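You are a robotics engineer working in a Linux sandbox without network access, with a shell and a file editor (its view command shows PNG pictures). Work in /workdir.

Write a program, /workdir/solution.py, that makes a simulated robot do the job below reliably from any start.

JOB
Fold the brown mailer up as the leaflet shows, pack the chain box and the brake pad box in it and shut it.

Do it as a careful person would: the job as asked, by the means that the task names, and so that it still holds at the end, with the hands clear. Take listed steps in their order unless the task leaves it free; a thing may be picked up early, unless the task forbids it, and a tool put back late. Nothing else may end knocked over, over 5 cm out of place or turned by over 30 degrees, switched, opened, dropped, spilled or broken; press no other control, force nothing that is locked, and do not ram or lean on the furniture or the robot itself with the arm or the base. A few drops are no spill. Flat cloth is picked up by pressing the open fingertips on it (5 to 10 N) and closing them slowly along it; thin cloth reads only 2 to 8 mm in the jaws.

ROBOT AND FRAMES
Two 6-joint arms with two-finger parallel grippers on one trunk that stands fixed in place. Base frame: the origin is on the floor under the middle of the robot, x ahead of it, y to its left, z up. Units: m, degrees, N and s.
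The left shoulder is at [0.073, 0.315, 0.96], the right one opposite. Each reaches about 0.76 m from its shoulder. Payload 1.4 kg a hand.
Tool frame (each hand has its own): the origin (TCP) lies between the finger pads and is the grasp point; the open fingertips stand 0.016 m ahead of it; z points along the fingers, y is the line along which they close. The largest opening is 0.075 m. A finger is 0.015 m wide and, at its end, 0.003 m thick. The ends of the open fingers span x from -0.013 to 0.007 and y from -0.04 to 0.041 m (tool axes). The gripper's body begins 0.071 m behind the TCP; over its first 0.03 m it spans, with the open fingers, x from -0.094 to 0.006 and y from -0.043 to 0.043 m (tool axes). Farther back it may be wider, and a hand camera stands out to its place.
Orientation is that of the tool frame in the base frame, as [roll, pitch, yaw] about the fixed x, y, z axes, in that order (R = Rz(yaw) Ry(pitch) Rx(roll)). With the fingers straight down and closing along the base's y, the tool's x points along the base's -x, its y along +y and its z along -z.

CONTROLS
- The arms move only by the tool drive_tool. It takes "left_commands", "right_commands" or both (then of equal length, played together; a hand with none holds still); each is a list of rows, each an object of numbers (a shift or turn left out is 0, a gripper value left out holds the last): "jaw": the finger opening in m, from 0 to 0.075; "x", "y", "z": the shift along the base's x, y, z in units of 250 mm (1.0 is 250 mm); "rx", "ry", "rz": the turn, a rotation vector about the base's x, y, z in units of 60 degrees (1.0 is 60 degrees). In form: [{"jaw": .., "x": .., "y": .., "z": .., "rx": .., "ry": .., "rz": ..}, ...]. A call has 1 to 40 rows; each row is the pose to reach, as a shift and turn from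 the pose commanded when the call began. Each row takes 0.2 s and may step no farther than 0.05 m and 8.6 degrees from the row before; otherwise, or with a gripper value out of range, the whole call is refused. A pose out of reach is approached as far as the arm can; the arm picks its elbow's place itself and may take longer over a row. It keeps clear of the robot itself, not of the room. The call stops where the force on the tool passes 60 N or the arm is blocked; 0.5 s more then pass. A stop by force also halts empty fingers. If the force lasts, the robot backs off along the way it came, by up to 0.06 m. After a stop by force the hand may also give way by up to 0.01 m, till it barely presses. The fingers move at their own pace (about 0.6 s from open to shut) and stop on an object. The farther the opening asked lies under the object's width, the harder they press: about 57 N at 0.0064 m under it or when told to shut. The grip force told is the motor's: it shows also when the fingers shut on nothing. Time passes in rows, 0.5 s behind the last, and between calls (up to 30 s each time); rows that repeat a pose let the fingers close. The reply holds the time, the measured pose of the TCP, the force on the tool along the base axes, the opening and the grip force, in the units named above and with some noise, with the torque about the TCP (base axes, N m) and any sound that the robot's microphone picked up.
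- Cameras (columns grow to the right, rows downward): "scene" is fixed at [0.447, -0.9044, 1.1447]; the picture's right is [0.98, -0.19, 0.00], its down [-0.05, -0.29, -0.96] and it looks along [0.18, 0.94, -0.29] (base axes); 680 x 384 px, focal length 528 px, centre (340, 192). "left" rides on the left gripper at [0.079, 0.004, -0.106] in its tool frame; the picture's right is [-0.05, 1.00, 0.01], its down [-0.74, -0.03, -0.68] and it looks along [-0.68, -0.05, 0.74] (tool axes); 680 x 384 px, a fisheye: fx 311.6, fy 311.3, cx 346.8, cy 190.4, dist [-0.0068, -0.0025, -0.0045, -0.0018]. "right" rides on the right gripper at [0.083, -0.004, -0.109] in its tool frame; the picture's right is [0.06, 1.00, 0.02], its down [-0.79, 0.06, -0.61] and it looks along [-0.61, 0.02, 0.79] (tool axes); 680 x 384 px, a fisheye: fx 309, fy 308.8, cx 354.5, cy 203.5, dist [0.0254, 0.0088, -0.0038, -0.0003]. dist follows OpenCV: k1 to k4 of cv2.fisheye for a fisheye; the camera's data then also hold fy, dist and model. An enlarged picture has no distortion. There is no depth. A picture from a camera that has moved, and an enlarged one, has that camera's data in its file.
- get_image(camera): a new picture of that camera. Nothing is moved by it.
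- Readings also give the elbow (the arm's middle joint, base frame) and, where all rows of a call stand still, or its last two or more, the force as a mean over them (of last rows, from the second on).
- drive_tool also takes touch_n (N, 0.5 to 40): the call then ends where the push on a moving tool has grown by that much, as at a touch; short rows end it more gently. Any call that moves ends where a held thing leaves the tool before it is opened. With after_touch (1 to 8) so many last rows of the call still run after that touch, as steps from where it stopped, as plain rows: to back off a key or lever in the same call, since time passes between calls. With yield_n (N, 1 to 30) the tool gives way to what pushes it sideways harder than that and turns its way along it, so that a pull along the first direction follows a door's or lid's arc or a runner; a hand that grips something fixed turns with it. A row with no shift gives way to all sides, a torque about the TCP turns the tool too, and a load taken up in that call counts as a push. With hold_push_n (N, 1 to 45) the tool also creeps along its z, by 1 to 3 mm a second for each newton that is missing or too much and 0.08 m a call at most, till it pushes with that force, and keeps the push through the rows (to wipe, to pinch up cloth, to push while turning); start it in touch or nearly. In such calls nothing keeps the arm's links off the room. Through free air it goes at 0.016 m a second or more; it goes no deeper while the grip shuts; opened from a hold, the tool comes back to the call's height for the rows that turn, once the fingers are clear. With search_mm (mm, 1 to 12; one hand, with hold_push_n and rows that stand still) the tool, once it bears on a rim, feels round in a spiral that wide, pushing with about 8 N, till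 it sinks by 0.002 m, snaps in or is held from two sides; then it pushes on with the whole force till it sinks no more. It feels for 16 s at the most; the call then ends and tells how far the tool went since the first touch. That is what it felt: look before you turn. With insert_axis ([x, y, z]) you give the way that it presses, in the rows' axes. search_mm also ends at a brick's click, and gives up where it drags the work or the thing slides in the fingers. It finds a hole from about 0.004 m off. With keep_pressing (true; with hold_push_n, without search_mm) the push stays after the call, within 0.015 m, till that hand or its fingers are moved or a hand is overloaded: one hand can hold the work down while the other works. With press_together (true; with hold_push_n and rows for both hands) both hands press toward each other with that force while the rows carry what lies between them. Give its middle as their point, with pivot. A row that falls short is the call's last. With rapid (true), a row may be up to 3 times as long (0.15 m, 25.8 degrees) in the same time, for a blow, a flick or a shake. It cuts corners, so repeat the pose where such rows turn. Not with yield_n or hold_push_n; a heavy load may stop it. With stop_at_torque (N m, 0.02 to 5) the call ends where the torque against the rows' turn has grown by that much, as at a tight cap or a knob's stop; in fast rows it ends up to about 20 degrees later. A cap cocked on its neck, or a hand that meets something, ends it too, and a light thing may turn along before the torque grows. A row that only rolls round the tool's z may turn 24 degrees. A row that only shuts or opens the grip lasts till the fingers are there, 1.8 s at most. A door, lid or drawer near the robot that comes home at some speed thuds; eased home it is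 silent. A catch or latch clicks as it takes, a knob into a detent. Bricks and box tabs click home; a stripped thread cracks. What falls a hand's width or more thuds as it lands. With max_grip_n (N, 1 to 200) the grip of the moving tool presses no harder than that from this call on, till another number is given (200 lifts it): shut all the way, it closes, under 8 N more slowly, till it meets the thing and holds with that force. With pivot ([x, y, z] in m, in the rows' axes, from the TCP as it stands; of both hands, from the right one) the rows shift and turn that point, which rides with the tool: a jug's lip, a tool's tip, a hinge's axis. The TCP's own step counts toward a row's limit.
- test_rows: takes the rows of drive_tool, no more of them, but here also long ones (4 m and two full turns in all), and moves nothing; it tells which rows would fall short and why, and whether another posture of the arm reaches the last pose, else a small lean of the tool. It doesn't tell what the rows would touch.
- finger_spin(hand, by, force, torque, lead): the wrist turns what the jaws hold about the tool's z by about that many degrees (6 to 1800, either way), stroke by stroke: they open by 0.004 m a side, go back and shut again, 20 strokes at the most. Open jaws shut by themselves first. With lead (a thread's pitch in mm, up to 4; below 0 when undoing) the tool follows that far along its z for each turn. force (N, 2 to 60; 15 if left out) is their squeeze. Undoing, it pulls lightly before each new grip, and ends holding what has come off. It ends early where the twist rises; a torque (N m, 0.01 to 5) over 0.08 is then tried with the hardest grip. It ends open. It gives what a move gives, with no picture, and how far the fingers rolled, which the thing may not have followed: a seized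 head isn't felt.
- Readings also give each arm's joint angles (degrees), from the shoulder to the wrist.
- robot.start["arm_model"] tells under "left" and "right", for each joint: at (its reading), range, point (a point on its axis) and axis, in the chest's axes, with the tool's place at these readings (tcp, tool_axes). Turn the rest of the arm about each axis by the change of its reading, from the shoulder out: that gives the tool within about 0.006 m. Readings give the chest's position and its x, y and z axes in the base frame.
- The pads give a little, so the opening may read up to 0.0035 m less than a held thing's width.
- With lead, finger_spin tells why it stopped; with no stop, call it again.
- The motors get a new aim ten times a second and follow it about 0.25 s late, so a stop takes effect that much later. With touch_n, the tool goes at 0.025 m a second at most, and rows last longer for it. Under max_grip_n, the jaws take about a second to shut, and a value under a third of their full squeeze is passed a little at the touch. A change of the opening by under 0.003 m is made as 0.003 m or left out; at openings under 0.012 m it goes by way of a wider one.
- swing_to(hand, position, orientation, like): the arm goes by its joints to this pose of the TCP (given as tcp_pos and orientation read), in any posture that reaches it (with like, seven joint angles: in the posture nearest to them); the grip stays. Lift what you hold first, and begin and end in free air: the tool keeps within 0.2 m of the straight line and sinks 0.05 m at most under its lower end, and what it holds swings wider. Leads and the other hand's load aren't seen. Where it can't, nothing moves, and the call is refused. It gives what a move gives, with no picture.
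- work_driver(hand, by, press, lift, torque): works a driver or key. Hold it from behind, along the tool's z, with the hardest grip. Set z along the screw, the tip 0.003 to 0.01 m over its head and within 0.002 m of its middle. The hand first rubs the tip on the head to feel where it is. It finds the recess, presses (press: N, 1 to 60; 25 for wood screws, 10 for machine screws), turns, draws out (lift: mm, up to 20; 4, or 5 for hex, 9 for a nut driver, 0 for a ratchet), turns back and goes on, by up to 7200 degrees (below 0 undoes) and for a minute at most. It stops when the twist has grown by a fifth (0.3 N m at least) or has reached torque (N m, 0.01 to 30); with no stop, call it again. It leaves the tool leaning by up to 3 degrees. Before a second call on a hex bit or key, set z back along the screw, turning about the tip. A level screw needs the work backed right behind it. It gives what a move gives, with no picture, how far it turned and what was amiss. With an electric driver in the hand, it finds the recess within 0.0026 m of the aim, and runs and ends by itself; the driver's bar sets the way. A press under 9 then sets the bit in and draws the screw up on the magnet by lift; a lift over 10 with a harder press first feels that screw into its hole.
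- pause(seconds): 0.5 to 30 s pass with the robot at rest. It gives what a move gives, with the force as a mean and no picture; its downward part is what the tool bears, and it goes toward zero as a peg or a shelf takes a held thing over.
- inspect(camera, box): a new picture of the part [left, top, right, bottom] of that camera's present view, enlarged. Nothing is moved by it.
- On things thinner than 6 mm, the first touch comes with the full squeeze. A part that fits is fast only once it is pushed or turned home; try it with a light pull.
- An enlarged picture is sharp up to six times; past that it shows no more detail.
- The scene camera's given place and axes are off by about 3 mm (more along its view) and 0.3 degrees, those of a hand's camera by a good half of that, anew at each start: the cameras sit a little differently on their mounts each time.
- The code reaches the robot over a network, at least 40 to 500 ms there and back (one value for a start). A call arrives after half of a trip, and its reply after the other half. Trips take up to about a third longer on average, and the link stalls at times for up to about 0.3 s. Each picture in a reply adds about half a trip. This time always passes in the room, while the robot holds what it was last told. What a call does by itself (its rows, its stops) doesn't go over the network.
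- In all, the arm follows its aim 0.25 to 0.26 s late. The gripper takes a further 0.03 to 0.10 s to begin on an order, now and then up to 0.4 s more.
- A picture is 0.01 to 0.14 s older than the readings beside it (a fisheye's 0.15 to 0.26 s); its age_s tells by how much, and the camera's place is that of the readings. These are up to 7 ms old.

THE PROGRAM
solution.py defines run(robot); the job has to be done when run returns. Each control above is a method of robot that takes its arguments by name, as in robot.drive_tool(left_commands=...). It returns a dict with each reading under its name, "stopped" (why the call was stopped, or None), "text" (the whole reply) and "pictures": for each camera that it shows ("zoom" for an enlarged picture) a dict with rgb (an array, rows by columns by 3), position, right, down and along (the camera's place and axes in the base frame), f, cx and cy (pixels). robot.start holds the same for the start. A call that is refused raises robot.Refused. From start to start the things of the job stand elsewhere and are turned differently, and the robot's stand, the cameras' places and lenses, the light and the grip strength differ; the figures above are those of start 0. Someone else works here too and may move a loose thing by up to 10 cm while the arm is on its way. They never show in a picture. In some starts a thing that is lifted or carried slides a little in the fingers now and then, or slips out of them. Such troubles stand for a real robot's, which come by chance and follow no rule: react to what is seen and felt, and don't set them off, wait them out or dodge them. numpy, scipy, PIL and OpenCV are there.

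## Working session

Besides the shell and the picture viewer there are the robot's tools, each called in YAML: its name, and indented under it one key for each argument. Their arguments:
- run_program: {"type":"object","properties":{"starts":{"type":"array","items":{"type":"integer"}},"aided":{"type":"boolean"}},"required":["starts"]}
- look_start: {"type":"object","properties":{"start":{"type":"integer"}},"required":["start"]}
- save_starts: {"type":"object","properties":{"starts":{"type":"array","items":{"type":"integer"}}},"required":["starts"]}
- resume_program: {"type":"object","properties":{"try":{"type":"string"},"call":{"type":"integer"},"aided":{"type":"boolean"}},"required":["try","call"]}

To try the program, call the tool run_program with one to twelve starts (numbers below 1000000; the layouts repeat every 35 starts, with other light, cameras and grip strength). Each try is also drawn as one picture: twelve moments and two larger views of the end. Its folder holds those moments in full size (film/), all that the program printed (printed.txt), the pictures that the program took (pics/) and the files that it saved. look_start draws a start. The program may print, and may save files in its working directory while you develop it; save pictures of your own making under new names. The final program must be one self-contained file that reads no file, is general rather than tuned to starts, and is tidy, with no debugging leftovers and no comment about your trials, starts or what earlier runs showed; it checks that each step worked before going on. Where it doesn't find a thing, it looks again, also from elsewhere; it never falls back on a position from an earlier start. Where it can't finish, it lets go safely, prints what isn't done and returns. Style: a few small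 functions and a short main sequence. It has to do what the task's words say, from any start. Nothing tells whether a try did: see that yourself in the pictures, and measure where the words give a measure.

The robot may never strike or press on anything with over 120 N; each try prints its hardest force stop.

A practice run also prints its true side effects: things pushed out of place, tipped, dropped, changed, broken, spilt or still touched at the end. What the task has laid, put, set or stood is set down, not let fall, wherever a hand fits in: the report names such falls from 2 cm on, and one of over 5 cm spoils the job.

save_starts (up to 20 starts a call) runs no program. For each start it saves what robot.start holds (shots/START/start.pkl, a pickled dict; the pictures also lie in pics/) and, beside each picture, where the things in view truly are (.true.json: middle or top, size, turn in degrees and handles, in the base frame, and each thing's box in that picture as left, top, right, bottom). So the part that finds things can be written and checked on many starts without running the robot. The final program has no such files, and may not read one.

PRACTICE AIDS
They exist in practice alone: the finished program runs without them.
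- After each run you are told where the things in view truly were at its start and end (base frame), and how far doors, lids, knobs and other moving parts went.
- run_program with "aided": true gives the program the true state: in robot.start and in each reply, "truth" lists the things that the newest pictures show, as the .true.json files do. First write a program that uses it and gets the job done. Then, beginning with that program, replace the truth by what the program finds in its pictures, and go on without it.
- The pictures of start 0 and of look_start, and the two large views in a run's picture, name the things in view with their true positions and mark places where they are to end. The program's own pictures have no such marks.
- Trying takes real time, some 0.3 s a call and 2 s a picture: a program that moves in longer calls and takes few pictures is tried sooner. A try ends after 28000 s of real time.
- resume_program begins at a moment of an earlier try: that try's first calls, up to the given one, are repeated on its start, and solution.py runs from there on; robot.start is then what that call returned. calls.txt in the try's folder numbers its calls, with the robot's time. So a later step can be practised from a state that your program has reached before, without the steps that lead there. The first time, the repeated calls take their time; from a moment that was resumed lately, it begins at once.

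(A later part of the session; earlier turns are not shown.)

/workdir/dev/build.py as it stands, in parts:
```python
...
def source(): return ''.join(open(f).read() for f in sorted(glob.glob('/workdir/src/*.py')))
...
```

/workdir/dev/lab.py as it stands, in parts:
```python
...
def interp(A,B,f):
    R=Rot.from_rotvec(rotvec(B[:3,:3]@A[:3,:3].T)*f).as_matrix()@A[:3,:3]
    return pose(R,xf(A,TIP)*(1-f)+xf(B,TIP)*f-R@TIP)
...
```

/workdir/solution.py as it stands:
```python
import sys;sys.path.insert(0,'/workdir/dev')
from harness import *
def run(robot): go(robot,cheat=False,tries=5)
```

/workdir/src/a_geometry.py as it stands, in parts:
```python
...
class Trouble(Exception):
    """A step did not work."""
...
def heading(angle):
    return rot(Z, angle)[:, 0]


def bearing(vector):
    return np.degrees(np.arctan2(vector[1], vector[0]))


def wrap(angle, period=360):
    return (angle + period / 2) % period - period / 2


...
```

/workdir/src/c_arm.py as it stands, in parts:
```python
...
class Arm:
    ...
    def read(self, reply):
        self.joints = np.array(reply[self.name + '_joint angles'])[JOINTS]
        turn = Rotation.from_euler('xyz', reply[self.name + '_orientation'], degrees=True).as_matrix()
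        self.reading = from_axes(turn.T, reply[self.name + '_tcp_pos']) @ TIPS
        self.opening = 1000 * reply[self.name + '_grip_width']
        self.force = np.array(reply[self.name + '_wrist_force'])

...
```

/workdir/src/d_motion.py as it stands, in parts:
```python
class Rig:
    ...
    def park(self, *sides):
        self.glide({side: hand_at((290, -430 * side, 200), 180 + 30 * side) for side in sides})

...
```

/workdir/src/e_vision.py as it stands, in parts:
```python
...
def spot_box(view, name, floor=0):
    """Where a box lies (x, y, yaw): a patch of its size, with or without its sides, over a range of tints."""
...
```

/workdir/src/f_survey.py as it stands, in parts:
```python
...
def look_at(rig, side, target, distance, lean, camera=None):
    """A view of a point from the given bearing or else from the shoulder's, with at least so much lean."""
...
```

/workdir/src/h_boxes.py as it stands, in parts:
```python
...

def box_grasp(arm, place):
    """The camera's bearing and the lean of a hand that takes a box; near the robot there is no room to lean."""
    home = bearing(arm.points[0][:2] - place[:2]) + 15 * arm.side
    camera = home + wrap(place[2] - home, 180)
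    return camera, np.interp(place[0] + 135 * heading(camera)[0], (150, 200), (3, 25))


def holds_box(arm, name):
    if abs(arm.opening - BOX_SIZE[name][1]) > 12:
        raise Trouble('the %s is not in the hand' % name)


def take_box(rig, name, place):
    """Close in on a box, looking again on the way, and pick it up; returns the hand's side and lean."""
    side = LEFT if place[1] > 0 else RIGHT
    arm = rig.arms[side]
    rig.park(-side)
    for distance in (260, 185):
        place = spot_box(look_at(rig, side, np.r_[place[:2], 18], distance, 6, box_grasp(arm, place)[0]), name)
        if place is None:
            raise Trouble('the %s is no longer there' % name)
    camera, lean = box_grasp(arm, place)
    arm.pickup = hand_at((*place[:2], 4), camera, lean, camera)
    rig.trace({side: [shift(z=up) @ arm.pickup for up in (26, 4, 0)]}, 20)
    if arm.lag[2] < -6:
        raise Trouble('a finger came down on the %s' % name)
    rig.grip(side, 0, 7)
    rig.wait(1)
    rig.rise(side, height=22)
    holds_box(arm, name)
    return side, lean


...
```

```bash
cd /workdir/dev; python - <<'E'
import re
f='/workdir/src/h_boxes.py';s=open(f).read()
a=s.index('def box_grasp');b=s.index('def holds_box')
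s=s[:a]+s[b:]
old=s[s.index("    rig.park(-side)\n    for distance in (260, 185):"):s.index("    arm.pickup = hand_at")]
new='''    camera = bearing(arm.points[0][:2] - place[:2]) + 15 * side
    camera += wrap(place[2] - camera, 180)
    rig.park(-side)
    for distance in (260, 185):
        place = spot_box(look_at(rig, side, np.r_[place[:2], 18], distance, 6, camera), name)
        if place is None:
            raise Trouble('the %s is no longer there' % name)
        camera += wrap(place[2] - camera, 180)
    lean = np.interp(place[0] + 135 * heading(camera)[0], (150, 200), (3, 25))  # no room to lean near the robot
'''
s=s.replace(old,new);open(f,'w').write(s)
E
sed -n '/^def take_box/,/^def clear_box/p' ../src/h_boxes.py; cat ../src/i_walls.py ../src/j_sides.py
```

```text
def take_box(rig, name, place):
    """Close in on a box, looking again on the way, and pick it up; returns the hand's side and lean."""
    side = LEFT if place[1] > 0 else RIGHT
    arm = rig.arms[side]
    camera = bearing(arm.points[0][:2] - place[:2]) + 15 * side
    camera += wrap(place[2] - camera, 180)
    rig.park(-side)
    for distance in (260, 185):
        place = spot_box(look_at(rig, side, np.r_[place[:2], 18], distance, 6, camera), name)
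        if place is None:
            raise Trouble('the %s is no longer there' % name)
        camera += wrap(place[2] - camera, 180)
    lean = np.interp(place[0] + 135 * heading(camera)[0], (150, 200), (3, 25))  # no room to lean near the robot
    arm.pickup = hand_at((*place[:2], 4), camera, lean, camera)
    rig.trace({side: [shift(z=up) @ arm.pickup for up in (26, 4, 0)]}, 20)
    if arm.lag[2] < -6:
        raise Trouble('a finger came down on the %s' % name)
    rig.grip(side, 0, 7)
    rig.wait(1)
    rig.rise(side, height=22)
    holds_box(arm, name)
    return side, lean


def clear_box(rig, mailer, name):
# ---------------------------------------------------------------- the front and back walls

def behind_wall(mailer, wall, angle, x, radius, under):
    return mailer.spot(wall, (x, (54 + radius) * PANELS[wall][2][1], -under), {FLOOR: 0, wall: angle})


def lift_wing(rig, mailer, side):
    """Push a finger's pad against a wing's edge and bend it up, so that a finger fits under it."""
    def edge(angle, gap=0):
        return finger(mailer, side, mailer.spot(WING[RIGHT], (135.4 + gap, 175, -0.5), {WING[RIGHT]: angle}), 8, 30, 40)

    inward = -side * mailer.frame[:3, 0]
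    hold_down(rig, mailer, -side, (45, 170))
    approach(rig, mailer, side, edge(0, 5), 40)
    mailer.hoped = {WING[side]: 22}
    rig.press({side: -4 * Z})
    rig.arms[side].push = 11 * inward - 3 * Z
    rig.trace({side: [edge(0)]}, 1)
    rig.arms[side].push = 11 * inward
    rig.trace({side: [edge(15), edge(28)]}, 4)
    rig.arms[side].push = 7 * inward
    rig.trace({side: [edge(42)]}, 4)
    rig.ease(side, [edge(30), edge(25, 15)], 4)
    observe(rig, mailer, side, (70, 80, 0))
    return mailer.angles[WING[side]] > 10


def bend_back(rig, mailer, side):
    """Slide one finger in under a wing and bend the back wall part way up by the lid."""
    hold_down(rig, mailer, -side, (10, -5))
    approach(rig, mailer, side, finger(mailer, side, (146, 172, 4), 64, 25, 72), 72, 40)
    rig.trace({side: [finger(mailer, side, (92, 166, 5), 64, 25, 72)]})
    arc = [finger(mailer, side, behind_wall(mailer, BACK, angle, x, 108, under), lean, slant, 72)
           for angle, x, under, lean, slant in ((4, 80, 0, 66, 25), (8, 66, 5, 68, 25), (16, 60, 7, 72, 20),
                                                (30, 60, 9, 76, 15), (48, 60, 10, 76, 15), (66, 60, 10, 76, 15),
                                                (84, 60, 10, 76, 15), (30, 175, 9, 76, 15))]
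    mailer.hoped = {BACK: 34, WING[side]: 15}
    rig.labour(side, arc[:7], 8)
    rig.ease(side, arc[5:2:-1] + arc[7:])
    observe(rig, mailer, side, (50, 60, 30))
    return mailer.angles[BACK] > 26


def tip_up(rig, mailer, side):
    """Press the bent-up lid down on the mat: the blank rocks over, and the front wall stands clear of the mat."""
    arc = [finger(mailer, side, behind_wall(mailer, BACK, part * mailer.angles[BACK], 122, 112, -3), 0, 34, 72)
           for part in (1.5, 1, 0.6, 0.3)]
    withdraw(rig, mailer, -side)
    approach(rig, mailer, side, arc[0], 72, 130)
    mailer.hoped = {FLOOR: mailer.angles[BACK]}
    rig.trace({side: arc}, 6)
    rig.wait(2)
    rig.trace({side: arc[::-1]})
    observe(rig, mailer, side)
    if mailer.angles[FLOOR] < 10:
        raise Trouble('the blank did not rock over')


def raise_front(rig, mailer, side):
    """Crease the front wall far past upright and hold it there, as the card springs back."""
    def at(angle):
        radius, under = np.interp(angle, (10, 70), (42, 47)), np.interp(angle, (10, 30, 90), (5, 12, 3))
        point = behind_wall(mailer, FRONT, angle, 45, radius, under)
        return mailer.hand(side, point, 0, 42, np.interp(angle, (50, 130), (-65, -25)))

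    enough = 80 if mailer.angles[FRONT] < 65 else 70
    if mailer.angles[FRONT] < 20:
        tip_up(rig, mailer, side)
    arc = [*map(at, (10, 25, 40, 55, 70, 85, 100, 115, 130, 143, 148, 148))]
    approach(rig, mailer, side, shift(*20 * Z - 18 * mailer.frame[:3, 1]) @ arc[0], 0, 130)
    rig.trace({side: arc[:1]})
    press_on(rig, mailer, -side, tongs(mailer, -side, (-10, 33, CARD + 0.5), 35), 22)
    mailer.angles[FLOOR], mailer.hoped = 0, {FRONT: 85, FRONT_EAR[LEFT]: -7, FRONT_EAR[RIGHT]: -7}
    rig.labour(side, arc, 10)
    rig.wait(20)
    rig.ease(side, arc[:3:-1])
    hold_down(rig, mailer, side, (204, 0))
    return mailer.angles[FRONT] > enough


def raise_back(rig, mailer, side):
    """Crease the back wall likewise, by the lid, holding the blank by a side strip."""
    def at(angle, x=None):
        radius, under = np.interp(angle, (115, 143), (105, 70)), np.interp(angle, (45, 90, 140), (14, 10, 5))
        point = behind_wall(mailer, BACK, angle, x or np.interp(angle, (85, 130), (60, 30)), radius, under)
        lean, slant = np.interp(angle, (18, 40, 85, 130), (66, 72, 72, 55)), np.interp(angle, (20, 70), (25, 12))
        return finger(mailer, side, point, lean, slant)

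    hold_down(rig, mailer, -side, (204, 0))
    start = min(mailer.angles[BACK] - 5, 70)
    approach(rig, mailer, side, at(start, 175), 0)
    mailer.hoped = {BACK: 85, WING[-side]: 10}
    rig.labour(side, map(at, (*np.linspace(start, 130, 8), 143, 148, 148)), 10)
    rig.wait(20)
    rig.ease(side, [*map(at, range(145, 54, -15)), at(55, 175)])
    observe(rig, mailer, side)
    return mailer.angles[BACK] > (82.5 if start < 70 else 77)


# ---------------------------------------------------------------- the ears and the side walls

def fold_ear(rig, mailer, side, ear):
    def at(angle, out=0):
        flat_point = 129, way * np.interp(angle, (10, 60, 145), (66, 73, 64)), np.interp(angle, (0, 70), (-6, -4))
        point = mailer.spot(ear[RIGHT], flat_point, {ear[RIGHT]: angle, wall: np.interp(angle, (0, 30), (84, 88))})
        if wall == BACK:
            return mailer.hand(side, point + out * X, -90, 53, np.interp(angle, (-15, 35, 145), (-10, -45, -60)))
        return mailer.hand(side, point + out * X, 0, 44, np.interp(angle, (0, 100), (-45, 0)))

    wall, way = (BACK, 1) if ear is BACK_EAR else (FRONT, -1)
    hold_down(rig, mailer, -side)
    approach(rig, mailer, side, at(-28, 35), 0)
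    mailer.hoped = {ear[side]: 82}
    if not mailer.locked(wall):
        mailer.angles[wall] = 78  # it gives way a little
    rig.labour(side, [at(angle) for angle in (-28, -10, 10, 35, 60, 85, 110, 130, 146)], 5)
    rig.wait(12)
    rig.ease(side, [at(125), at(105), at(85), at(50), at(35, 45)])
    observe(rig, mailer, side, (50, 30 - 40 * way, 30))
    return mailer.angles[ear[side]] > 68


def square_walls(rig, mailer, side):
    """Push the front wall upright again, and the back wall by the bent wing, turning that back out of the way."""
    def wing(x, wall, angle):
        point = mailer.spot(WING[RIGHT], (x, 160, CARD / 2), {BACK: wall, LID: 0, WING[RIGHT]: angle})
        return mailer.hand(side, point, -angle, 35, -angle)

    hold_down(rig, mailer, -side)
    push = [mailer.hand(side, (75, y, 45), 0, 44, -45) for y in (-85, -57, -85)]
    approach(rig, mailer, side, push[0], 0)
    rig.trace({side: push[1:2]}, 4)
    rig.trace({side: push[2:]}, 4)
    bent = np.clip(mailer.angles[WING[side]], 0, 18)
    approach(rig, mailer, side, wing(160, 80, bent), 60)
    rig.trace({side: [wing(106, 80, bent)]})
    mailer.hoped = {FRONT: 85, BACK: 84, WING[side]: 3}
    rig.grip(side, 0)
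    rig.trace({side: [wing(106, 89, -1.2 * bent)]}, 2)
    rig.wait(5)
    rig.trace({side: [wing(106, 90, 0)]}, 2)
    rig.grip(side, 50)
    rig.trace({side: [wing(165, 86, 0)]}, 20)


def strip_slope(mailer, side):
    return sum(max(-3, mailer.angles[part[side]]) for part in (OUTER, RIM, INNER))


def lift_strip(rig, mailer, side):
    """Push a finger's pad against a side strip's end and bend the strip up, so that a finger fits under it."""
    def at(angle, radius):
        return finger(mailer, side, (156.3, 0, -0.5) + radius * rot(Y, -angle) @ X, np.clip(angle - 14, 10, 44), 14, 40)

    hold_down(rig, mailer, -side)
    approach(rig, mailer, side, at(0, 72), 40)
    mailer.hoped.update({OUTER[side]: 1, RIM[side]: 18, INNER[side]: 4})
    rig.trace({side: [at(0, 67)]}, 1.5)
    push_against(rig, mailer, side, -9, 3)
    rig.trace({side: [at(13, 67), at(26, 68)]}, 2)
    for angle in range(36, 67 if strip_slope(mailer, side) < 3 else 87, 10):
        rig.arms[side].push = -6 * mailer.frame[:3, :3] @ (rot(Y, 28 - angle) @ X * (side, 1, 1))
        rig.trace({side: [at(angle, 70)]}, 3)
    rig.ease(side, [at(45, 70), at(20, 95)])
    push_against(rig, mailer, side, 0)


def roll_in(rig, mailer, side):
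    """Raise the outer wall from under the strip's end; one finger then holds it while the other rolls the rest in."""
    def under(angle):
        point = (93.3, -10, 0) + (77 + angle / 15) * rot(Y, -angle) @ X
        jaw = np.interp(angle, (35, 80), (0, 43))
        return jaw, finger(mailer, side, point, np.interp(angle, (4, 70), (53, 60)), 25, -jaw)

    def astride(z, lean, jaw=26):
        return jaw, finger(mailer, side, (96.5, -10, z), lean, 25, jaw)

    arm = rig.arms[side]
    roll = [*map(astride, (58, 57, 56, 54, 50, 41, 32, 22), (60, 45, 30, 15, 0, 0, 0, 0))]
    approach(rig, mailer, side, finger(mailer, side, (240, -10, 6), 53, 25), 0)
    for x in (218, 204, 190, 170):
        rig.trace({side: [finger(mailer, side, (x, -10, 6), 53, 25)]})
        if norm(arm.lag) > 10:
            raise Trouble('the finger does not slide under the %s' % INNER[side])
    # Creasing the wall's top swings the ears in under the inner wall: back off for them to spring out again.
    for stroke in ([*map(under, range(8, 93, 12)), astride(54, 60, 32), *roll[:5]], roll[1:]):
        arm.push = 0 * Z
        for arm.jaw, target in stroke:
            rig.labour(side, [target], 8)
            if arm.lag[2] < -16:
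                raise Trouble('the %s is caught on an ear' % INNER[side])
    rig.ease(side, [finger(mailer, side, (85, -10, 22), 13, 25)])
    withdraw(rig, mailer, -side)
    rig.trace({side: [finger(mailer, side, (89, -10, 22), 0, 25)]})


def seat_tabs(rig, side):
    """Squeeze the rolled wall until its tabs have crept over the floor to their slots, then pull it down into them."""
    arm, rig.clicks = rig.arms[side], 0
    for _ in range(6):
        rig.grip(side, 0)
        rig.wait(6)
        if arm.opening < 11:
            break
        rig.grip(side, 34)
    for jaws in ((), (12.5, 7.5), (0,), (12.5, 8.3)):  # a lighter grip lets the outer finger slip
        if 6 < arm.opening < 11 and rig.clicks < 2:
            for jaw in jaws:
                rig.grip(side, jaw)
            rig.press({side: -35 * Z})
            rig.wait(12)
            rig.press({side: 0 * Z})
    rig.grip(side, 30 if rig.clicks >= 2 else 75)
    return rig.clicks >= 2


def lock_side(rig, mailer, side):
    """Roll a side strip in over the ears and see that it stays."""
    if not all(mailer.angles[ear[side]] > 68 or fold_ear(rig, mailer, side, ear) for ear in (BACK_EAR, FRONT_EAR)):
        return False
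    if not mailer.locked(FRONT):
        square_walls(rig, mailer, side)
    for _ in range(3):
        if strip_slope(mailer, side) < 10:
            lift_strip(rig, mailer, side)
        observe(rig, mailer, side, (130, 0, 0))
        if strip_slope(mailer, side) >= 10:
            break
    else:
        return False
    hold_down(rig, mailer, -side)
    mailer.hoped = {OUTER[side]: 52, RIM[side]: 46, INNER[side]: 35}  # where it springs to unless it locks
    roll_in(rig, mailer, side)
    if seat_tabs(rig, side):
        locked = FRONT, BACK, *(part[side] for part in (FRONT_EAR, BACK_EAR, OUTER, RIM, INNER))
        mailer.angles, mailer.hoped = {**mailer.angles, **dict.fromkeys(locked, 90)}, {}
    else:
        mailer.angles, mailer.hoped = {**mailer.angles, **mailer.hoped}, dict.fromkeys(mailer.hoped, 89)
    observe(rig, mailer, side)
    return mailer.locked(INNER[side])


def press_home(rig, mailer):
    """Press on both side walls' tops, so that their tabs go right down in the slots."""
    for side in rig.arms:
        approach(rig, mailer, side, finger(mailer, side, (89, -5, 65), 4, 25), 0)
    rig.press({side: -30 * Z - side * mailer.frame[:3, 0] for side in rig.arms})
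    rig.wait(10)
    borne = all(arm.force[2] > 10 for arm in rig.arms.values())
    rig.press(dict.fromkeys(rig.arms, 0 * Z))
    withdraw(rig, mailer, LEFT)
    observe(rig, mailer, RIGHT)
    return borne
```

```bash
cd /workdir; cat src/k_lid.py src/e_vision.py
```

```text
# ---------------------------------------------------------------- shutting the lid

def fold_wing(rig, mailer, side):
    """Swing a wing round with one fingertip; the other finger comes to back the lid."""
    def at(angle):
        lid = np.interp(angle, (0, 20, 90), (0, 9, 0))
        tip = mailer.spot(WING[RIGHT], (122, 162, -2), {LID: lid, WING[RIGHT]: angle})
        rig.arms[side].jaw = jaw = 57 - tip[1] if angle > 90 else 43
        return tongs(mailer, side, tip + jaw / 2 * Y, 62)

    hold_down(rig, mailer, -side)
    approach(rig, mailer, side, at(-15), 43)
    mailer.hoped = {WING[side]: 93, LID: 0}
    for angle in (15, 40, 65, 90, 110, 125, 140, 152, 162):
        rig.labour(side, [at(angle)], 6)
    rig.wait(12)
    for jaw in (35, 55, 75):
        rig.arms[side].jaw = jaw
        rig.ease(side, [tongs(mailer, side, (50, 59 - jaw / 2, 109), 62)], 4)
    withdraw(rig, mailer, side)
    withdraw(rig, mailer, -side)
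    observe(rig, mailer, side, (60, 30, 110))
    return mailer.angles[WING[side]] > 80


def fold_flap(rig, mailer, side):
    """Pinch the tuck flap and turn it about its crease."""
    def at(lid, flap, y=231):
        return tongs(mailer, side, mailer.spot(FLAP, (20, y, 1.5), {BACK: 89, LID: lid, FLAP: flap}), 45, lid + flap)

    hold_down(rig, mailer, -side)
    approach(rig, mailer, side, at(mailer.angles[LID], mailer.angles[FLAP]), 50)
    mailer.hoped = {LID: -3, FLAP: 51}
    rig.grip(side, 0, 25)
    rig.arms[side].push = 3 * mailer.frame[:3, 1] - 8 * Z
    rig.trace({side: [at(-4, 10), at(-6, 30), at(-10, 60), at(-15, 91)]}, 3)
    rig.wait(20)
    rig.ease(side, [at(-8, 75), at(0, 52)], 3)
    rig.grip(side, 20)
    rig.trace({side: [at(0, 50, 295)]})
    withdraw(rig, mailer, side)
    withdraw(rig, mailer, -side)
    observe(rig, mailer, side, (60, 30, 130))
    return mailer.angles[FLAP] > 42


def tuck_flap(rig, mailer, side):
    """With one finger on the flap and one on the lid, bend the flap on and bring it in behind the front wall.

    It is the flap's spring that keeps the lid shut, so the flap is bent no farther than it has to be.
    """
    start = max(0, mailer.angles[LID] - 4)
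    arc = [mailer.spot(FLAP, (15, 264, -3), {LID: start + lid, FLAP: flap}) + 25 * rot(X, start) @ Y
           for lid, flap in ((0, 30), (0, 48), (6, 55), (8, 65), (8, 77), (8, 90), (8, 102))]
    approach(rig, mailer, side, tongs(mailer, side, arc[0], 45, start), 50, 130)
    rig.labour(side, [tongs(mailer, side, point, 45, start) for point in arc[1:]], 6)
    for lid in (18, 28, 36, 42, 45, 45, 46, 46, 48, 51, 54, 57, 61, 66):
        angles = {LID: max(lid, start + 8), FLAP: np.interp(lid, (18, 45), (106, 110))}
        front, back = mailer.spot(FLAP, (15, 261, -1), angles), mailer.spot(LID, (15, 183, -1), angles)
        rig.arms[side].jaw = norm(back - front)
        rig.labour(side, [tongs(mailer, side, (front + back) / 2, 45, bearing((back - front)[1:]))], 7)


def lower_lid(rig, mailer, side):
    """Take the finger off the tucked flap, while the one on the lid goes on down."""
    rig.arms[side].push = rig.arms[side].push * Y - 7 * Z
    for lid, jaw, turn in ((69, 52, 26), (72, 57, 15), (76, 62, 4), (81, 62, 0), (86, 62, 0), (90, 62, 0)):
        point = mailer.spot(LID, (15, 183, -2), {LID: lid}) - jaw / 2 * rot(X, turn) @ Y
        rig.arms[side].jaw = jaw
        rig.labour(side, [tongs(mailer, side, point, 45, turn)])


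def guide_flap(rig, mailer, side):
    """With the lid half shut, push the flap's edge back over the front wall and go in there like a shoehorn."""
    def at(flap, gap=0):
        lean = np.interp(flap, (85, 112), (0, 10))
        edge = mailer.spot(FLAP, (-25, 277, 0), {LID: 53, FLAP: flap})
        return tongs(mailer, side, edge - rot(X, lean) @ (0, 39 + gap, min(14, edge[2] - 72)), 38, lean)

    approach(rig, mailer, side, at(52, 15), 70)
    rig.labour(side, [*map(at, (52, 70, 85, 97, 105, 112)), *(shift(z=-down) @ at(118) for down in (2, 9, 17))], 7)


def press_lid(rig, mailer, side, guided):
    """Press down a lid whose flap is in, or is being guided in by the other hand."""
    arc = [tongs(mailer, side, mailer.spot(LID, (62 * guided, 192, -3), {LID: angle}), 52)
           for angle in (45, 60, 68, 75, 82, 90)]
    approach(rig, mailer, side, arc[0], 0, 110 if guided else 175)
    rig.labour(side, arc[1:4], 6)
    if guided:
        rig.ease(-side, [rig.arms[-side].goal @ shift(z=-45)], 4)
        withdraw(rig, mailer, -side)
    rig.labour(side, arc[4:])


def shut_lid(rig, mailer, side):
    """Shut the lid from wherever it stands, keep it down a while and see that it stays."""
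    lid = mailer.angles[LID]
    hold_down(rig, mailer, -side)
    mailer.hoped = {LID: 91, FLAP: 88}
    if lid < 47:
        tuck_flap(rig, mailer, side)
        lower_lid(rig, mailer, side)
    elif lid < 62:
        guide_flap(rig, mailer, side)
        side = -side
        press_lid(rig, mailer, side, True)
    else:
        press_lid(rig, mailer, side, False)
    rig.press({side: -9 * Z})
    rig.wait(20)
    withdraw(rig, mailer, side)
    withdraw(rig, mailer, -side)
    rig.wait(5)
    observe(rig, mailer, RIGHT)
    return mailer.angles[LID] > 87


# ---------------------------------------------------------------- pictures

def sample(image, pixels):
    flat = pixels.reshape(-1, pixels.shape[-2], 2).astype(np.float32)
    return cv2.remap(image, flat, None, cv2.INTER_LINEAR).reshape(pixels.shape[:-1] + image.shape[2:])


def blurred(image, sigma):
    return cv2.GaussianBlur(image.astype(np.float32), (0, 0), sigma)


FINGER = np.array([(8, 34, 3), (8, 44, 3), (-8, 34, 3), (-50, 34, -50), (12, 50, -28), (14, 62, -55)])


class View:
    """A picture of a hand's camera, with the places that show the mat and that may show card."""

    def __init__(self, picture, arm):
        self.picture, self.arm, self.joints, self.reading = picture, arm, arm.joints, arm.reading
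        self.camera = self.placed(arm.errors)
        self.rgb = blurred(picture['rgb'], 0.6)
        red, green, blue = cv2.split(blurred(picture['rgb'], 1.5) + 10)
        self.blueness = np.log(blue / green)
        plain = (green > 60) & (self.blueness < 0.05)
        self.mat_tint = arm.mat_tint or np.percentile(np.log(red / green)[plain], 4)
        self.redness = np.log(red / green) - self.mat_tint
        self.mat = blurred(plain & (self.redness < 0.16), 1)
        self.card = blurred((red > 80) & (self.redness > 0.23), 1)

    def placed(self, errors):
        return self.arm.correction(self.joints, errors) @ self.reading @ pose(rot(errors[10:13])) @ self.arm.mount

    def pixels(self, points, camera=None):
        camera, picture = self.camera if camera is None else camera, self.picture
        rays = (points - camera[:3, 3]) @ camera[:3, :3]
        across = np.hypot(rays[..., 0], rays[..., 1]) + 1e-9
        angle = np.arctan2(across, rays[..., 2])
        radius = np.where(angle < 1.15, angle * np.polyval([*picture['dist'][::-1], 1], angle ** 2), 9)
        focal, centre = (picture['f'], picture['fy']), (picture['cx'] - 0.5, picture['cy'] - 0.5)
        return rays[..., :2] * (radius / across)[..., None] * focal + centre

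    @cached_property
    def edges(self):
        """For three blurs, the strength and the doubled direction of the edges, those of the own fingers left out."""
        shades = np.log(blurred(self.picture['rgb'], 1) + 15)
        down, right = np.gradient(shades, axis=(0, 1))
        edges = np.dstack([(down ** 2 - right ** 2).sum(2), -2 * (down * right).sum(2)])
        edges /= blurred((down ** 2 + right ** 2).sum(2), 3)[..., None] + 0.002
        for side in (LEFT, RIGHT):
            cv2.fillConvexPoly(edges, cv2.convexHull(np.int32(self.pixels(FINGER * (1, side, 1), self.arm.mount))), 0)
        return {blur: blurred(edges, blur) for blur in (1, 2, 4)}

    def across(self, points, normals, camera=None):
        """The pixels of points on level edges and the edges' outward normals in the picture."""
        pixels = self.pixels(points, camera)
        along = self.pixels(points + np.cross(Z, normals), camera) - pixels
        return pixels, along[:, ::-1] * (-1, 1) / (norm(along, axis=1)[:, None] + 1e-9)


def level_grid(cell, height):
    x, y = np.mgrid[0:1000:cell, -700:700:cell]
    return np.dstack([x, y, np.full(x.shape, height)])


def patches(mask, grid):
    """The outlines of a mask's patches, as places on the grid."""
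    contours = cv2.findContours(np.uint8(mask), cv2.RETR_EXTERNAL, cv2.CHAIN_APPROX_NONE)[0]
    return [np.float32(grid[contour[:, 0, 1], contour[:, 0, 0], :2]) for contour in contours if len(contour) > 50]


CELL = 4
GRID = level_grid(CELL, 0)
BLANK_EDGE, BLANK_NORMALS = (np.vstack(part) for part in zip(*EDGES.values()))


def search_blank(view):
    """Roughly where the flat blank lies, by its outline against the mat."""
    pixels = view.pixels(GRID)
    mat, card = sample(view.mat, pixels), sample(view.card, pixels)
    best = (-np.inf, None)
    for yaw in range(0, 360, 5):
        shape = np.zeros((161, 161), np.float32)
        for *_, outline in PANELS.values():
            cv2.fillConvexPoly(shape, np.int32(80.5 + (outline @ rot(Z, yaw)[:2, :2].T)[:, ::-1] / CELL), 1)
        ring = cv2.dilate(shape, np.ones((17, 17))) - shape
        score = cv2.matchTemplate(card - 2 * mat, shape, cv2.TM_CCORR) + 3 * cv2.matchTemplate(mat, ring, cv2.TM_CCORR)
        _, top, _, (column, row) = cv2.minMaxLoc(score)
        best = max(best, (top, (*GRID[row + 80, column + 80, :2], wrap(yaw))))
    return np.array(best[1], float)


def peak(profiles):
    """The height and the fractional index of each row's highest value."""
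    index = np.clip(profiles.argmax(1), 1, profiles.shape[1] - 2)
    before, top, after = (profiles[np.arange(len(index)), index + k] for k in (-1, 0, 1))
    return top, index + np.clip((before - after) / (2 * (before - 2 * top + after) - 1e-6), -1, 1)


def sight_blank(view, camera, doubt):
    """The camera's pose in the flat blank's frame and its weight, from a guess off by up to doubt degrees."""
    edge, normals = BLANK_EDGE + CARD * Z, BLANK_NORMALS

    def contrast(trial):
        inner, outer = (view.pixels(edge[::3] + gap * normals[::3], trial) for gap in (-7, 7))
        return sample(view.card, inner) @ sample(view.mat, outer)

    turns = np.arange(-doubt, doubt + 0.1)
    camera = max((camera @ pose(rot((a, b, c))) for a in turns for b in turns for c in turns[::2]), key=contrast)
    near_mat, red = cv2.dilate(view.mat, np.ones((5, 5))), view.rgb[..., 0].copy()
    for reach in (16, 12, 8, 5, 3, 2, 2):
        pixels, out = view.across(edge, normals, camera)
        line = pixels[:, None] + np.arange(-reach - 1, reach + 1.1, 0.5)[:, None] * out[:, None]
        likely = sample(view.card, line - 3 * out[:, None]) * sample(near_mat, line + 3 * out[:, None]) > 0.3
        shades = sample(red, line)
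        drop, index = peak((shades[:, :-2] - shades[:, 2:]) * likely[:, 1:-1])
        seen = (drop > 10) & (pixels > 3).all(1) & (pixels < np.subtract(red.shape[::-1], 4)).all(1)
        found = pixels + (index / 2 - reach - 0.4)[:, None] * out
        for _ in range(3):
            miss, slope = jacobian(lambda move: ((view.pixels(edge[seen], camera @ twist(move)) - found[seen])
                                                 * out[seen]).sum(1), np.zeros(6))
            weighted = slope.T / (1 + (5 * miss / reach) ** 2)
            weight = weighted @ slope + 0.02 * np.eye(6)
            camera = camera @ twist(-np.linalg.solve(weight, weighted @ miss))
    if (abs(miss) < 1).sum() < max(100, 0.8 * seen.sum()):
        return None
    return camera, np.linalg.cholesky(inv(0.5 * inv(weight) + np.diag([0.1] * 3 + [0.004] * 3))).T


def align_camera(arm, views):
    """Correct the camera's place on the hand by where it shows the open fingertips."""
    tips, found = np.array([(4.2, -39.2, -1), (4.2, 39.2, -1)]), []
    mean, steps = np.mean([view.rgb[..., 1] for view in views], 0), np.arange(-10, 10, 0.125)
    for guess in views[0].pixels(tips, arm.mount):
        patch = guess + np.stack(np.meshgrid(steps, steps + 3), -1)
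        shades = sample(mean, patch)
        found.append(patch[2 * shades < np.median(shades[:40]) + np.percentile(shades, 2)][:400].mean(0))
    miss, slope = jacobian(lambda move: (views[0].pixels(tips, arm.mount @ shift(*move)) - found).ravel(), np.zeros(3))
    move = -np.linalg.lstsq(slope, miss, rcond=None)[0]
    if norm(move) < 9:
        arm.mount = arm.mount @ shift(*move)


def calibrate(arms, place, sights):
    """Fit both arms' errors and the blank's place to the cameras' poses as seen against the blank."""
    size = len(USUAL_ERRORS)
    usual, spread = np.r_[place, USUAL_ERRORS, USUAL_ERRORS], np.r_[[100] * 3, ERROR_SPREAD, ERROR_SPREAD]
    values = np.r_[place, arms[LEFT].errors, arms[RIGHT].errors]
    for _ in range(2):
        normal, pull = np.diag(spread ** -2.0), (usual - values) / spread ** 2
        for view, camera, weight in sights:
            own = np.r_[:3, 3 + size * (view.arm.side == RIGHT) + np.arange(size)]
            miss, slope = jacobian(lambda v: weight @ untwist(inv(lying(*v[:3]) @ camera) @ view.placed(v[3:])),
                                   values[own])
            normal[np.ix_(own, own)] += slope.T @ slope
            pull[own] -= slope.T @ miss
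        values = values + np.linalg.solve(normal, pull)
    place, arms[LEFT].errors, arms[RIGHT].errors = np.split(values, [3, 3 + size])
    return place


def find_mat(views, place):
    """The corners of the mat, from the parts of it that show around the blank."""
    votes = sum(sample(view.mat - 0.7 * (view.rgb.max(2) > 60), view.pixels(GRID)) for view in views)
    edge = carry(lying(*place), BLANK_EDGE)[:, None, :2]
    parts = [part for part in patches(blurred(votes > 0.1, 3) > 0.5, GRID) if norm(part - edge, axis=2).min() < 25]
    return cv2.boxPoints(cv2.minAreaRect(np.vstack(parts))).astype(float)


CHAIN, PADS = 'chain box', 'brake pad box'
BOX_SIZE = {CHAIN: (125, 52, 19), PADS: (73, 48, 17)}


def spot_box(view, name, floor=0):
    """Where a box lies (x, y, yaw): a patch of its size, with or without its sides, over a range of tints."""
    *size, height = BOX_SIZE[name]
    grid, eye = level_grid(2, floor + height), view.camera[:3, 3]
    tint = view.blueness + 0.4 if name == CHAIN else view.redness - 0.4
    tint = sample(tint * (view.rgb.max(2) > 30), view.pixels(grid))
    tint = cv2.morphologyEx(tint, cv2.MORPH_CLOSE, cv2.getStructuringElement(cv2.MORPH_ELLIPSE, (9, 9)))
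    tint[(norm((grid - eye)[..., :2], axis=-1) > 420) | (grid[..., 0] < 180)] = 0
    found = []
    for level in np.arange(0.05, tint.max(), 0.02):
        for outline in patches(tint > level, grid):
            centre, span, yaw = cv2.minAreaRect(outline)
            fits = []
            for sides in (np.zeros(2), (eye[:2] - centre) * height / (eye[2] - floor)):
                top = span - abs(sides @ rot(Z, yaw)[:2, :2])
                fits.append((abs(np.sort(top)[::-1] - size).max(), *centre - sides / 2, yaw + 90 * (top[1] > top[0])))
            if min(fits)[0] < 12 and cv2.contourArea(outline) > 0.78 * np.prod(span):
                found.append(min(fits))
    alike = max(([other for other in found if norm(np.subtract(other, one)[1:3]) < 15] for one in found),
                key=len, default=[])
    return np.array(min(alike)[1:]) if len(alike) >= (3 if floor else 5) else None


def seam(outline):
    """Pairs of points along an outline, in the middle of the card, and a third one inside it."""
    return np.array([[(*(start + part * run + step), CARD / 2) for step in (0, run / norm(run), -3 * normal)]
                     for start, run, normal in zip(*sides_of(outline))
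                     for part in np.arange(2, norm(run), 5) / norm(run)])


SEAMS = {name: seam(outline) for name, (*_, outline) in PANELS.items()}


def in_sight(mailer, eye, points):
    """Which points, in the mailer's frame, are not hidden by any of its panels."""
    clear = np.ones(len(points), bool)
    for name, fold in list(mailer.folds().items())[1:]:
        near, far = carry(inv(mailer.frame @ fold), eye), carry(inv(fold), points)
        crossing = far + (near - far) * (far[:, 2] / (far[:, 2] - near[2]))[:, None]
        clear &= (far[:, 2] * np.sign(near[2]) > -CARD) | (outside(PANELS[name][3], crossing) > 0)
    return clear


def agreement(view, guess, points, blur):
    """For trial sets of seam points near those of a guess: the length that edges bear out, and the length in view."""
    seams = guess.seams()
    here, ahead, inside = view.pixels(carry(guess.frame, seams)).transpose(1, 0, 2)
    turn = 2 * np.arctan2(*(ahead - here).T[::-1])
    seen = in_sight(guess, view.camera[:3, 3], seams[:, 0])
    pixels = view.pixels(points[:, seen])
    along = (sample(view.edges[blur], pixels) * np.c_[np.cos(turn), np.sin(turn)][seen]).sum(-1)
    cells = np.zeros((len(points), 120 * 70), np.float32)  # so that no edge counts twice
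    np.put_along_axis(cells, np.int32(pixels / 6).clip(0, (119, 69)) @ (1, 120), along, 1)
    return np.array([cells.sum(1) - sample(view.mat, pixels + (inside - here)[seen]).sum(1) / 2, (cells != 0).sum(1)])


def fit_mailer(mailer, views, doubts, astray=(8, 8, 4)):
    """Fit the place and the doubtful creases to the pictures, by ever narrower random trials.

    Returns the share of the seams in view that the pictures bear out, their length and the fitted mailer.
    """
    def trial(values):
        return Mailer(values[:3], mailer.mat, {**mailer.angles, **dict(zip(doubts, values[3:]))})

    random = np.random.default_rng(0)
    values = usual = np.r_[mailer.place, [mailer.angles[name] for name in doubts]]
    spread = np.r_[astray, list(doubts.values())]
    scatter = np.diag(spread ** 2.0)
    for blur in (4, 4, 4, 4, 2, 2, 2, 2, 1, 1, 1, 1):
        points, slope = jacobian(lambda v: carry(lying(*v[:3]), trial(v).seams()[:, 0]).ravel(), values)
        moves = random.multivariate_normal(0 * values, scatter, 300)
        points = np.float32(points + moves @ slope.T).reshape(len(moves), -1, 3)
        scores, lengths = sum(agreement(view, trial(values), points, blur) for view in views)
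        scores = scores - (((values + moves - usual) / spread) ** 2).sum(1)
        best = moves[np.argsort(scores)[-30:]]
        values, scatter = values + best.mean(0), 0.15 * scatter + 0.85 * best.T @ best / len(best)
    return scores.mean() / (1 + lengths.mean()), lengths.mean(), trial(values)


def scan_crease(mailer, views, name):
    """A crease's angle, tried over its whole range: it stays as it is unless the pictures clearly show another."""
    def merit(angle):
        guess = Mailer(mailer.place, mailer.mat, {**mailer.angles, name: angle})
        points = carry(guess.frame, guess.seams()[None, :, 0])
        return sum(agreement(view, guess, points, 2)[:, 0] @ (1, -0.1) for view in views)

    best = max(range(-11, 110, 4), key=merit)
    return best if merit(best) > merit(mailer.angles[name]) + 7 else mailer.angles[name]
```

```bash
cd /workdir/dev; python -c "import build;open('/workdir/solution.py','w').write(build.source())"; cp -r ../src ../old/src_106; cd ..; python -m pyflakes solution.py 2>&1 | head; python -c "import solution"; wc solution.py; awk 'length>120' solution.py; grep -n "print(\|open(\|pickle" solution.py
```

```text
python3.13: No module named pyflakes
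 1501  8992 70494 solution.py
1501:        print('Stopped: %s. Not done: %s.' % (trouble, ', '.join(step[0] for step in steps)))
```

run_program:
  starts: [94,97,98,99,100,101,102,103,104,105,107,108]

```text
start 94: the program ran to its end; ended at 1409 s after 655 calls; force stops 0; side effects: none; picture: runs/106_start94/film.png
truly, at the start (base frame, m): brown mailer middle [0.466, 0.01, 0.749], turned -93.0 degrees; chain box middle [0.536, 0.38, 0.757], turned -96.0 degrees; brown mailer inside top [0.47, 0.009, 0.75], turned -93.0 degrees; brake pad box middle [0.469, -0.284, 0.756], turned 110.0 degrees; brown mailer left front ear middle [0.387, 0.127, 0.749], turned to -0.0 degrees (shut 90.0, open 0.0); brown mailer front wall middle [0.381, 0.013, 0.749], turned to 0.0 degrees (shut 90.0, open 0.0); brown mailer left wall top middle [0.473, 0.169, 0.749], turned to 0.0 degrees (shut 90.0, open 0.0); brown mailer left outer wall middle [0.471, 0.134, 0.749], turned to -0.0 degrees (shut 90.0, open 0.0); brown mailer left inner wall middle [0.474, 0.204, 0.749], turned to 0.0 degrees (shut 90.0, open 0.0); brown mailer left back ear middle [0.555, 0.12, 0.749], turned to 0.0 degrees (shut 90.0, open 0.0); brown mailer right front ear middle [0.377, -0.1, 0.749], turned to -0.0 degrees (shut 90.0, open 0.0); brown mailer back wall middle [0.551, 0.006, 0.749], turned to -0.0 degrees (shut 90.0, open 0.0); brown mailer right outer wall middle [0.46, -0.115, 0.749], turned to -0.0 degrees (shut 90.0, open 0.0); brown mailer right inner wall middle [0.457, -0.184, 0.749], turned to 0.0 degrees (shut 90.0, open 0.0); brown mailer left lid wing middle [0.64, 0.107, 0.749], turned to 0.0 degrees (shut 90.0, open 0.0); brown mailer right wall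 top middle [0.459, -0.15, 0.749], turned to 0.0 degrees (shut 90.0, open 0.0)
truly, at the end (base frame, m): brown mailer middle [0.423, 0.012, 0.749], turned -87.0 degrees; chain box middle [0.441, 0.006, 0.76], turned 93.0 degrees; brown mailer inside top [0.427, 0.013, 0.75], turned -87.0 degrees; brake pad box middle [0.433, 0.014, 0.778], turned -88.0 degrees; brown mailer left wall top middle [0.419, 0.102, 0.812], turned to 92.0 degrees (shut 90.0, open 0.0); brown mailer left outer wall middle [0.418, 0.106, 0.78], turned to 89.6 degrees (shut 90.0, open 0.0); brown mailer left inner wall middle [0.419, 0.099, 0.781], turned to 87.3 degrees (shut 90.0, open 0.0); brown mailer left lid wing middle [0.42, 0.094, 0.786], turned to 91.0 degrees (shut 90.0, open 0.0); brown mailer right wall top middle [0.428, -0.078, 0.812], turned to 92.3 degrees (shut 90.0, open 0.0); brown mailer right outer wall middle [0.428, -0.081, 0.78], turned to 89.6 degrees (shut 90.0, open 0.0); brown mailer right inner wall middle [0.427, -0.074, 0.78], turned to 87.0 degrees (shut 90.0, open 0.0); brown mailer right lid wing middle [0.428, -0.068, 0.786], turned to 94.6 degrees (shut 90.0, open 0.0)
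truly, parts that move: brown mailer left front ear turns from 90 (shut) to 0 (open) degrees: -0 at the start, -16.6 to 143.1 on the way, 89.5 at the end; brown mailer front wall turns from 90 (shut) to 0 (open) degrees: 0 at the start, 0 to 142.3 on the way, 89.3 at the end; brown mailer left wall top turns from 90 (shut) to 0 (open) degrees: 0 at the start, -0.4 to 99.9 on the way, 92 at the end; brown mailer left outer wall turns from 90 (shut) to 0 (open) degrees: -0 at the start, -2.1 to 90.4 on the way, 89.6 at the end; brown mailer left inner wall turns from 90 (shut) to 0 (open) degrees: 0 at the start, -0.3 to 107.7 on the way, 87.3 at the end; brown mailer left back ear turns from 90 (shut) to 0 (open) degrees: 0 at the start, -8.6 to 144.5 on the way, 89.5 at the end; brown mailer right front ear turns from 90 (shut) to 0 (open) degrees: -0 at the start, -16.6 to 144.5 on the way, 89.5 at the end; brown mailer back wall turns from 90 (shut) to 0 (open) degrees: -0 at the start, -0 to 140.3 on the way, 91 at the end

start 97: the program ran to its end; ended at 1535 s after 661 calls; force stops 0; side effects: none; picture: runs/106_start97/film.png
truly, at the start (base frame, m): brown mailer middle [0.391, 0.082, 0.745], turned -97.0 degrees; chain box middle [0.325, 0.372, 0.753], turned -96.0 degrees; brown mailer inside top [0.395, 0.082, 0.747], turned -97.0 degrees; brake pad box middle [0.395, -0.279, 0.752], turned 127.0 degrees; brown mailer right front ear middle [0.294, -0.02, 0.745], turned to -0.0 degrees (shut 90.0, open 0.0); brown mailer right wall top middle [0.372, -0.076, 0.745], turned to 0.0 degrees (shut 90.0, open 0.0); brown mailer right outer wall middle [0.376, -0.042, 0.745], turned to -0.0 degrees (shut 90.0, open 0.0); brown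 mailer left front ear middle [0.322, 0.205, 0.745], turned to -0.0 degrees (shut 90.0, open 0.0); brown mailer right inner wall middle [0.368, -0.11, 0.745], turned to 0.0 degrees (shut 90.0, open 0.0); brown mailer front wall middle [0.307, 0.093, 0.745], turned to 0.0 degrees (shut 90.0, open 0.0); brown mailer left outer wall middle [0.406, 0.206, 0.745], turned to -0.0 degrees (shut 90.0, open 0.0); brown mailer left wall top middle [0.411, 0.241, 0.745], turned to 0.0 degrees (shut 90.0, open 0.0); brown mailer left inner wall middle [0.415, 0.275, 0.745], turned to 0.0 degrees (shut 90.0, open 0.0); brown mailer right back ear middle [0.461, -0.041, 0.745], turned to 0.0 degrees (shut 90.0, open 0.0); brown mailer left back ear middle [0.489, 0.185, 0.745], turned to 0.0 degrees (shut 90.0, open 0.0); brown mailer back wall middle [0.476, 0.072, 0.745], turned to -0.0 degrees (shut 90.0, open 0.0)
truly, at the end (base frame, m): brown mailer middle [0.421, 0.005, 0.745], turned -87.0 degrees; chain box middle [0.437, 0.004, 0.756], turned 93.0 degrees; brown mailer inside top [0.425, 0.005, 0.747], turned -87.0 degrees; brake pad box middle [0.43, 0.009, 0.774], turned -87.0 degrees; red towel middle [0.566, 0.613, 0.759], its own corners [[0.606, 0.557, 0.744], [0.657, 0.635, 0.744], [0.474, 0.636, 0.744], [0.502, 0.477, 0.744]], 35% lying open; brown mailer left wall top middle [0.416, 0.095, 0.808], turned to 88.8 degrees (shut 90.0, open 0.0); brown mailer left outer wall middle [0.415, 0.098, 0.777], turned to 89.6 degrees (shut 90.0, open 0.0); brown mailer right wall top middle [0.426, -0.085, 0.808], turned to 91.7 degrees (shut 90.0, open 0.0); brown mailer left inner wall middle [0.416, 0.091, 0.777], turned to 90.7 degrees (shut 90.0, open 0.0); brown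 mailer left lid wing middle [0.417, 0.085, 0.783], turned to 95.0 degrees (shut 90.0, open 0.0); brown mailer right outer wall middle [0.426, -0.088, 0.777], turned to 89.6 degrees (shut 90.0, open 0.0); brown mailer right inner wall middle [0.426, -0.081, 0.777], turned to 87.7 degrees (shut 90.0, open 0.0); brown mailer right lid wing middle [0.427, -0.075, 0.783], turned to 93.4 degrees (shut 90.0, open 0.0)
truly, parts that move: brown mailer right front ear turns from 90 (shut) to 0 (open) degrees: -0 at the start, -17.5 to 144.1 on the way, 89.5 at the end; brown mailer right wall top turns from 90 (shut) to 0 (open) degrees: 0 at the start, -0.3 to 94.2 on the way, 91.7 at the end; brown mailer right outer wall turns from 90 (shut) to 0 (open) degrees: -0 at the start, -0 to 91 on the way, 89.6 at the end; brown mailer left front ear turns from 90 (shut) to 0 (open) degrees: -0 at the start, -17.5 to 143.7 on the way, 89.5 at the end; brown mailer right inner wall turns from 90 (shut) to 0 (open) degrees: 0 at the start, 0 to 109.1 on the way, 87.7 at the end; brown mailer front wall turns from 90 (shut) to 0 (open) degrees: 0 at the start, 0 to 142.7 on the way, 89.3 at the end; brown mailer left outer wall turns from 90 (shut) to 0 (open) degrees: -0 at the start, -2.4 to 90.4 on the way, 89.6 at the end; brown mailer left wall top turns from 90 (shut) to 0 (open) degrees: 0 at the start, -0.2 to 99.9 on the way, 88.8 at the end

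start 98: the program ran to its end; ended at 2028 s after 882 calls; force stops 0; side effects: none; picture: runs/106_start98/film.png
truly, at the start (base frame, m): brown mailer middle [0.364, -0.074, 0.732], turned -96.0 degrees; chain box middle [0.369, 0.244, 0.74], turned 86.0 degrees; brown mailer inside top [0.368, -0.074, 0.733], turned -96.0 degrees; brake pad box middle [0.318, -0.436, 0.738], turned -3.0 degrees; brown mailer right inner wall middle [0.345, -0.267, 0.732], turned to 0.0 degrees (shut 90.0, open 0.0); brown mailer right wall top middle [0.348, -0.233, 0.732], turned to 0.0 degrees (shut 90.0, open 0.0); brown mailer right outer wall middle [0.352, -0.199, 0.732], turned to -0.0 degrees (shut 90.0, open 0.0); brown mailer right front ear middle [0.269, -0.179, 0.732], turned to -0.0 degrees (shut 90.0, open 0.0); brown mailer left front ear middle [0.291, 0.047, 0.732], turned to -0.0 degrees (shut 90.0, open 0.0); brown mailer left outer wall middle [0.376, 0.05, 0.732], turned to -0.0 degrees (shut 90.0, open 0.0); brown mailer right back ear middle [0.437, -0.195, 0.732], turned to 0.0 degrees (shut 90.0, open 0.0); brown mailer left wall top middle [0.379, 0.085, 0.732], turned to 0.0 degrees (shut 90.0, open 0.0); brown mailer front wall middle [0.279, -0.066, 0.732], turned to 0.0 degrees (shut 90.0, open 0.0); brown mailer left inner wall middle [0.383, 0.119, 0.732], turned to 0.0 degrees (shut 90.0, open 0.0); brown mailer left back ear middle [0.459, 0.031, 0.732], turned to 0.0 degrees (shut 90.0, open 0.0); brown mailer back wall middle [0.449, -0.082, 0.732], turned to -0.0 degrees (shut 90.0, open 0.0)
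truly, at the end (base frame, m): brown mailer middle [0.423, -0.016, 0.732], turned -84.0 degrees; chain box middle [0.438, -0.014, 0.743], turned 95.0 degrees; brown mailer inside top [0.427, -0.016, 0.733], turned -84.0 degrees; brake pad box middle [0.434, -0.012, 0.76], turned 96.0 degrees; red towel middle [0.621, 0.437, 0.746], its own corners [[0.655, 0.376, 0.731], [0.714, 0.448, 0.731], [0.533, 0.47, 0.731], [0.542, 0.309, 0.731]], 35% lying open; brown mailer right wall top middle [0.432, -0.106, 0.795], turned to 91.6 degrees (shut 90.0, open 0.0); brown mailer right outer wall middle [0.432, -0.109, 0.763], turned to 89.6 degrees (shut 90.0, open 0.0); brown mailer right inner wall middle [0.431, -0.102, 0.764], turned to 87.7 degrees (shut 90.0, open 0.0); brown mailer left wall top middle [0.413, 0.073, 0.795], turned to 90.8 degrees (shut 90.0, open 0.0); brown mailer left outer wall middle [0.413, 0.077, 0.763], turned to 89.6 degrees (shut 90.0, open 0.0); brown mailer left inner wall middle [0.414, 0.07, 0.764], turned to 88.5 degrees (shut 90.0, open 0.0); brown mailer left lid wing middle [0.415, 0.065, 0.769], turned to 89.9 degrees (shut 90.0, open 0.0); club jersey middle [0.662, -0.608, 0.766], its own corners (two of the hem, then the upper outer ends) [[0.582, -0.598, 0.732], [0.658, -0.585, 0.732], [0.672, -0.707, 0.731], [0.606, -0.531, 0.733]], the middle of its top edge [0.75, -0.666, 0.732], 17% lying open
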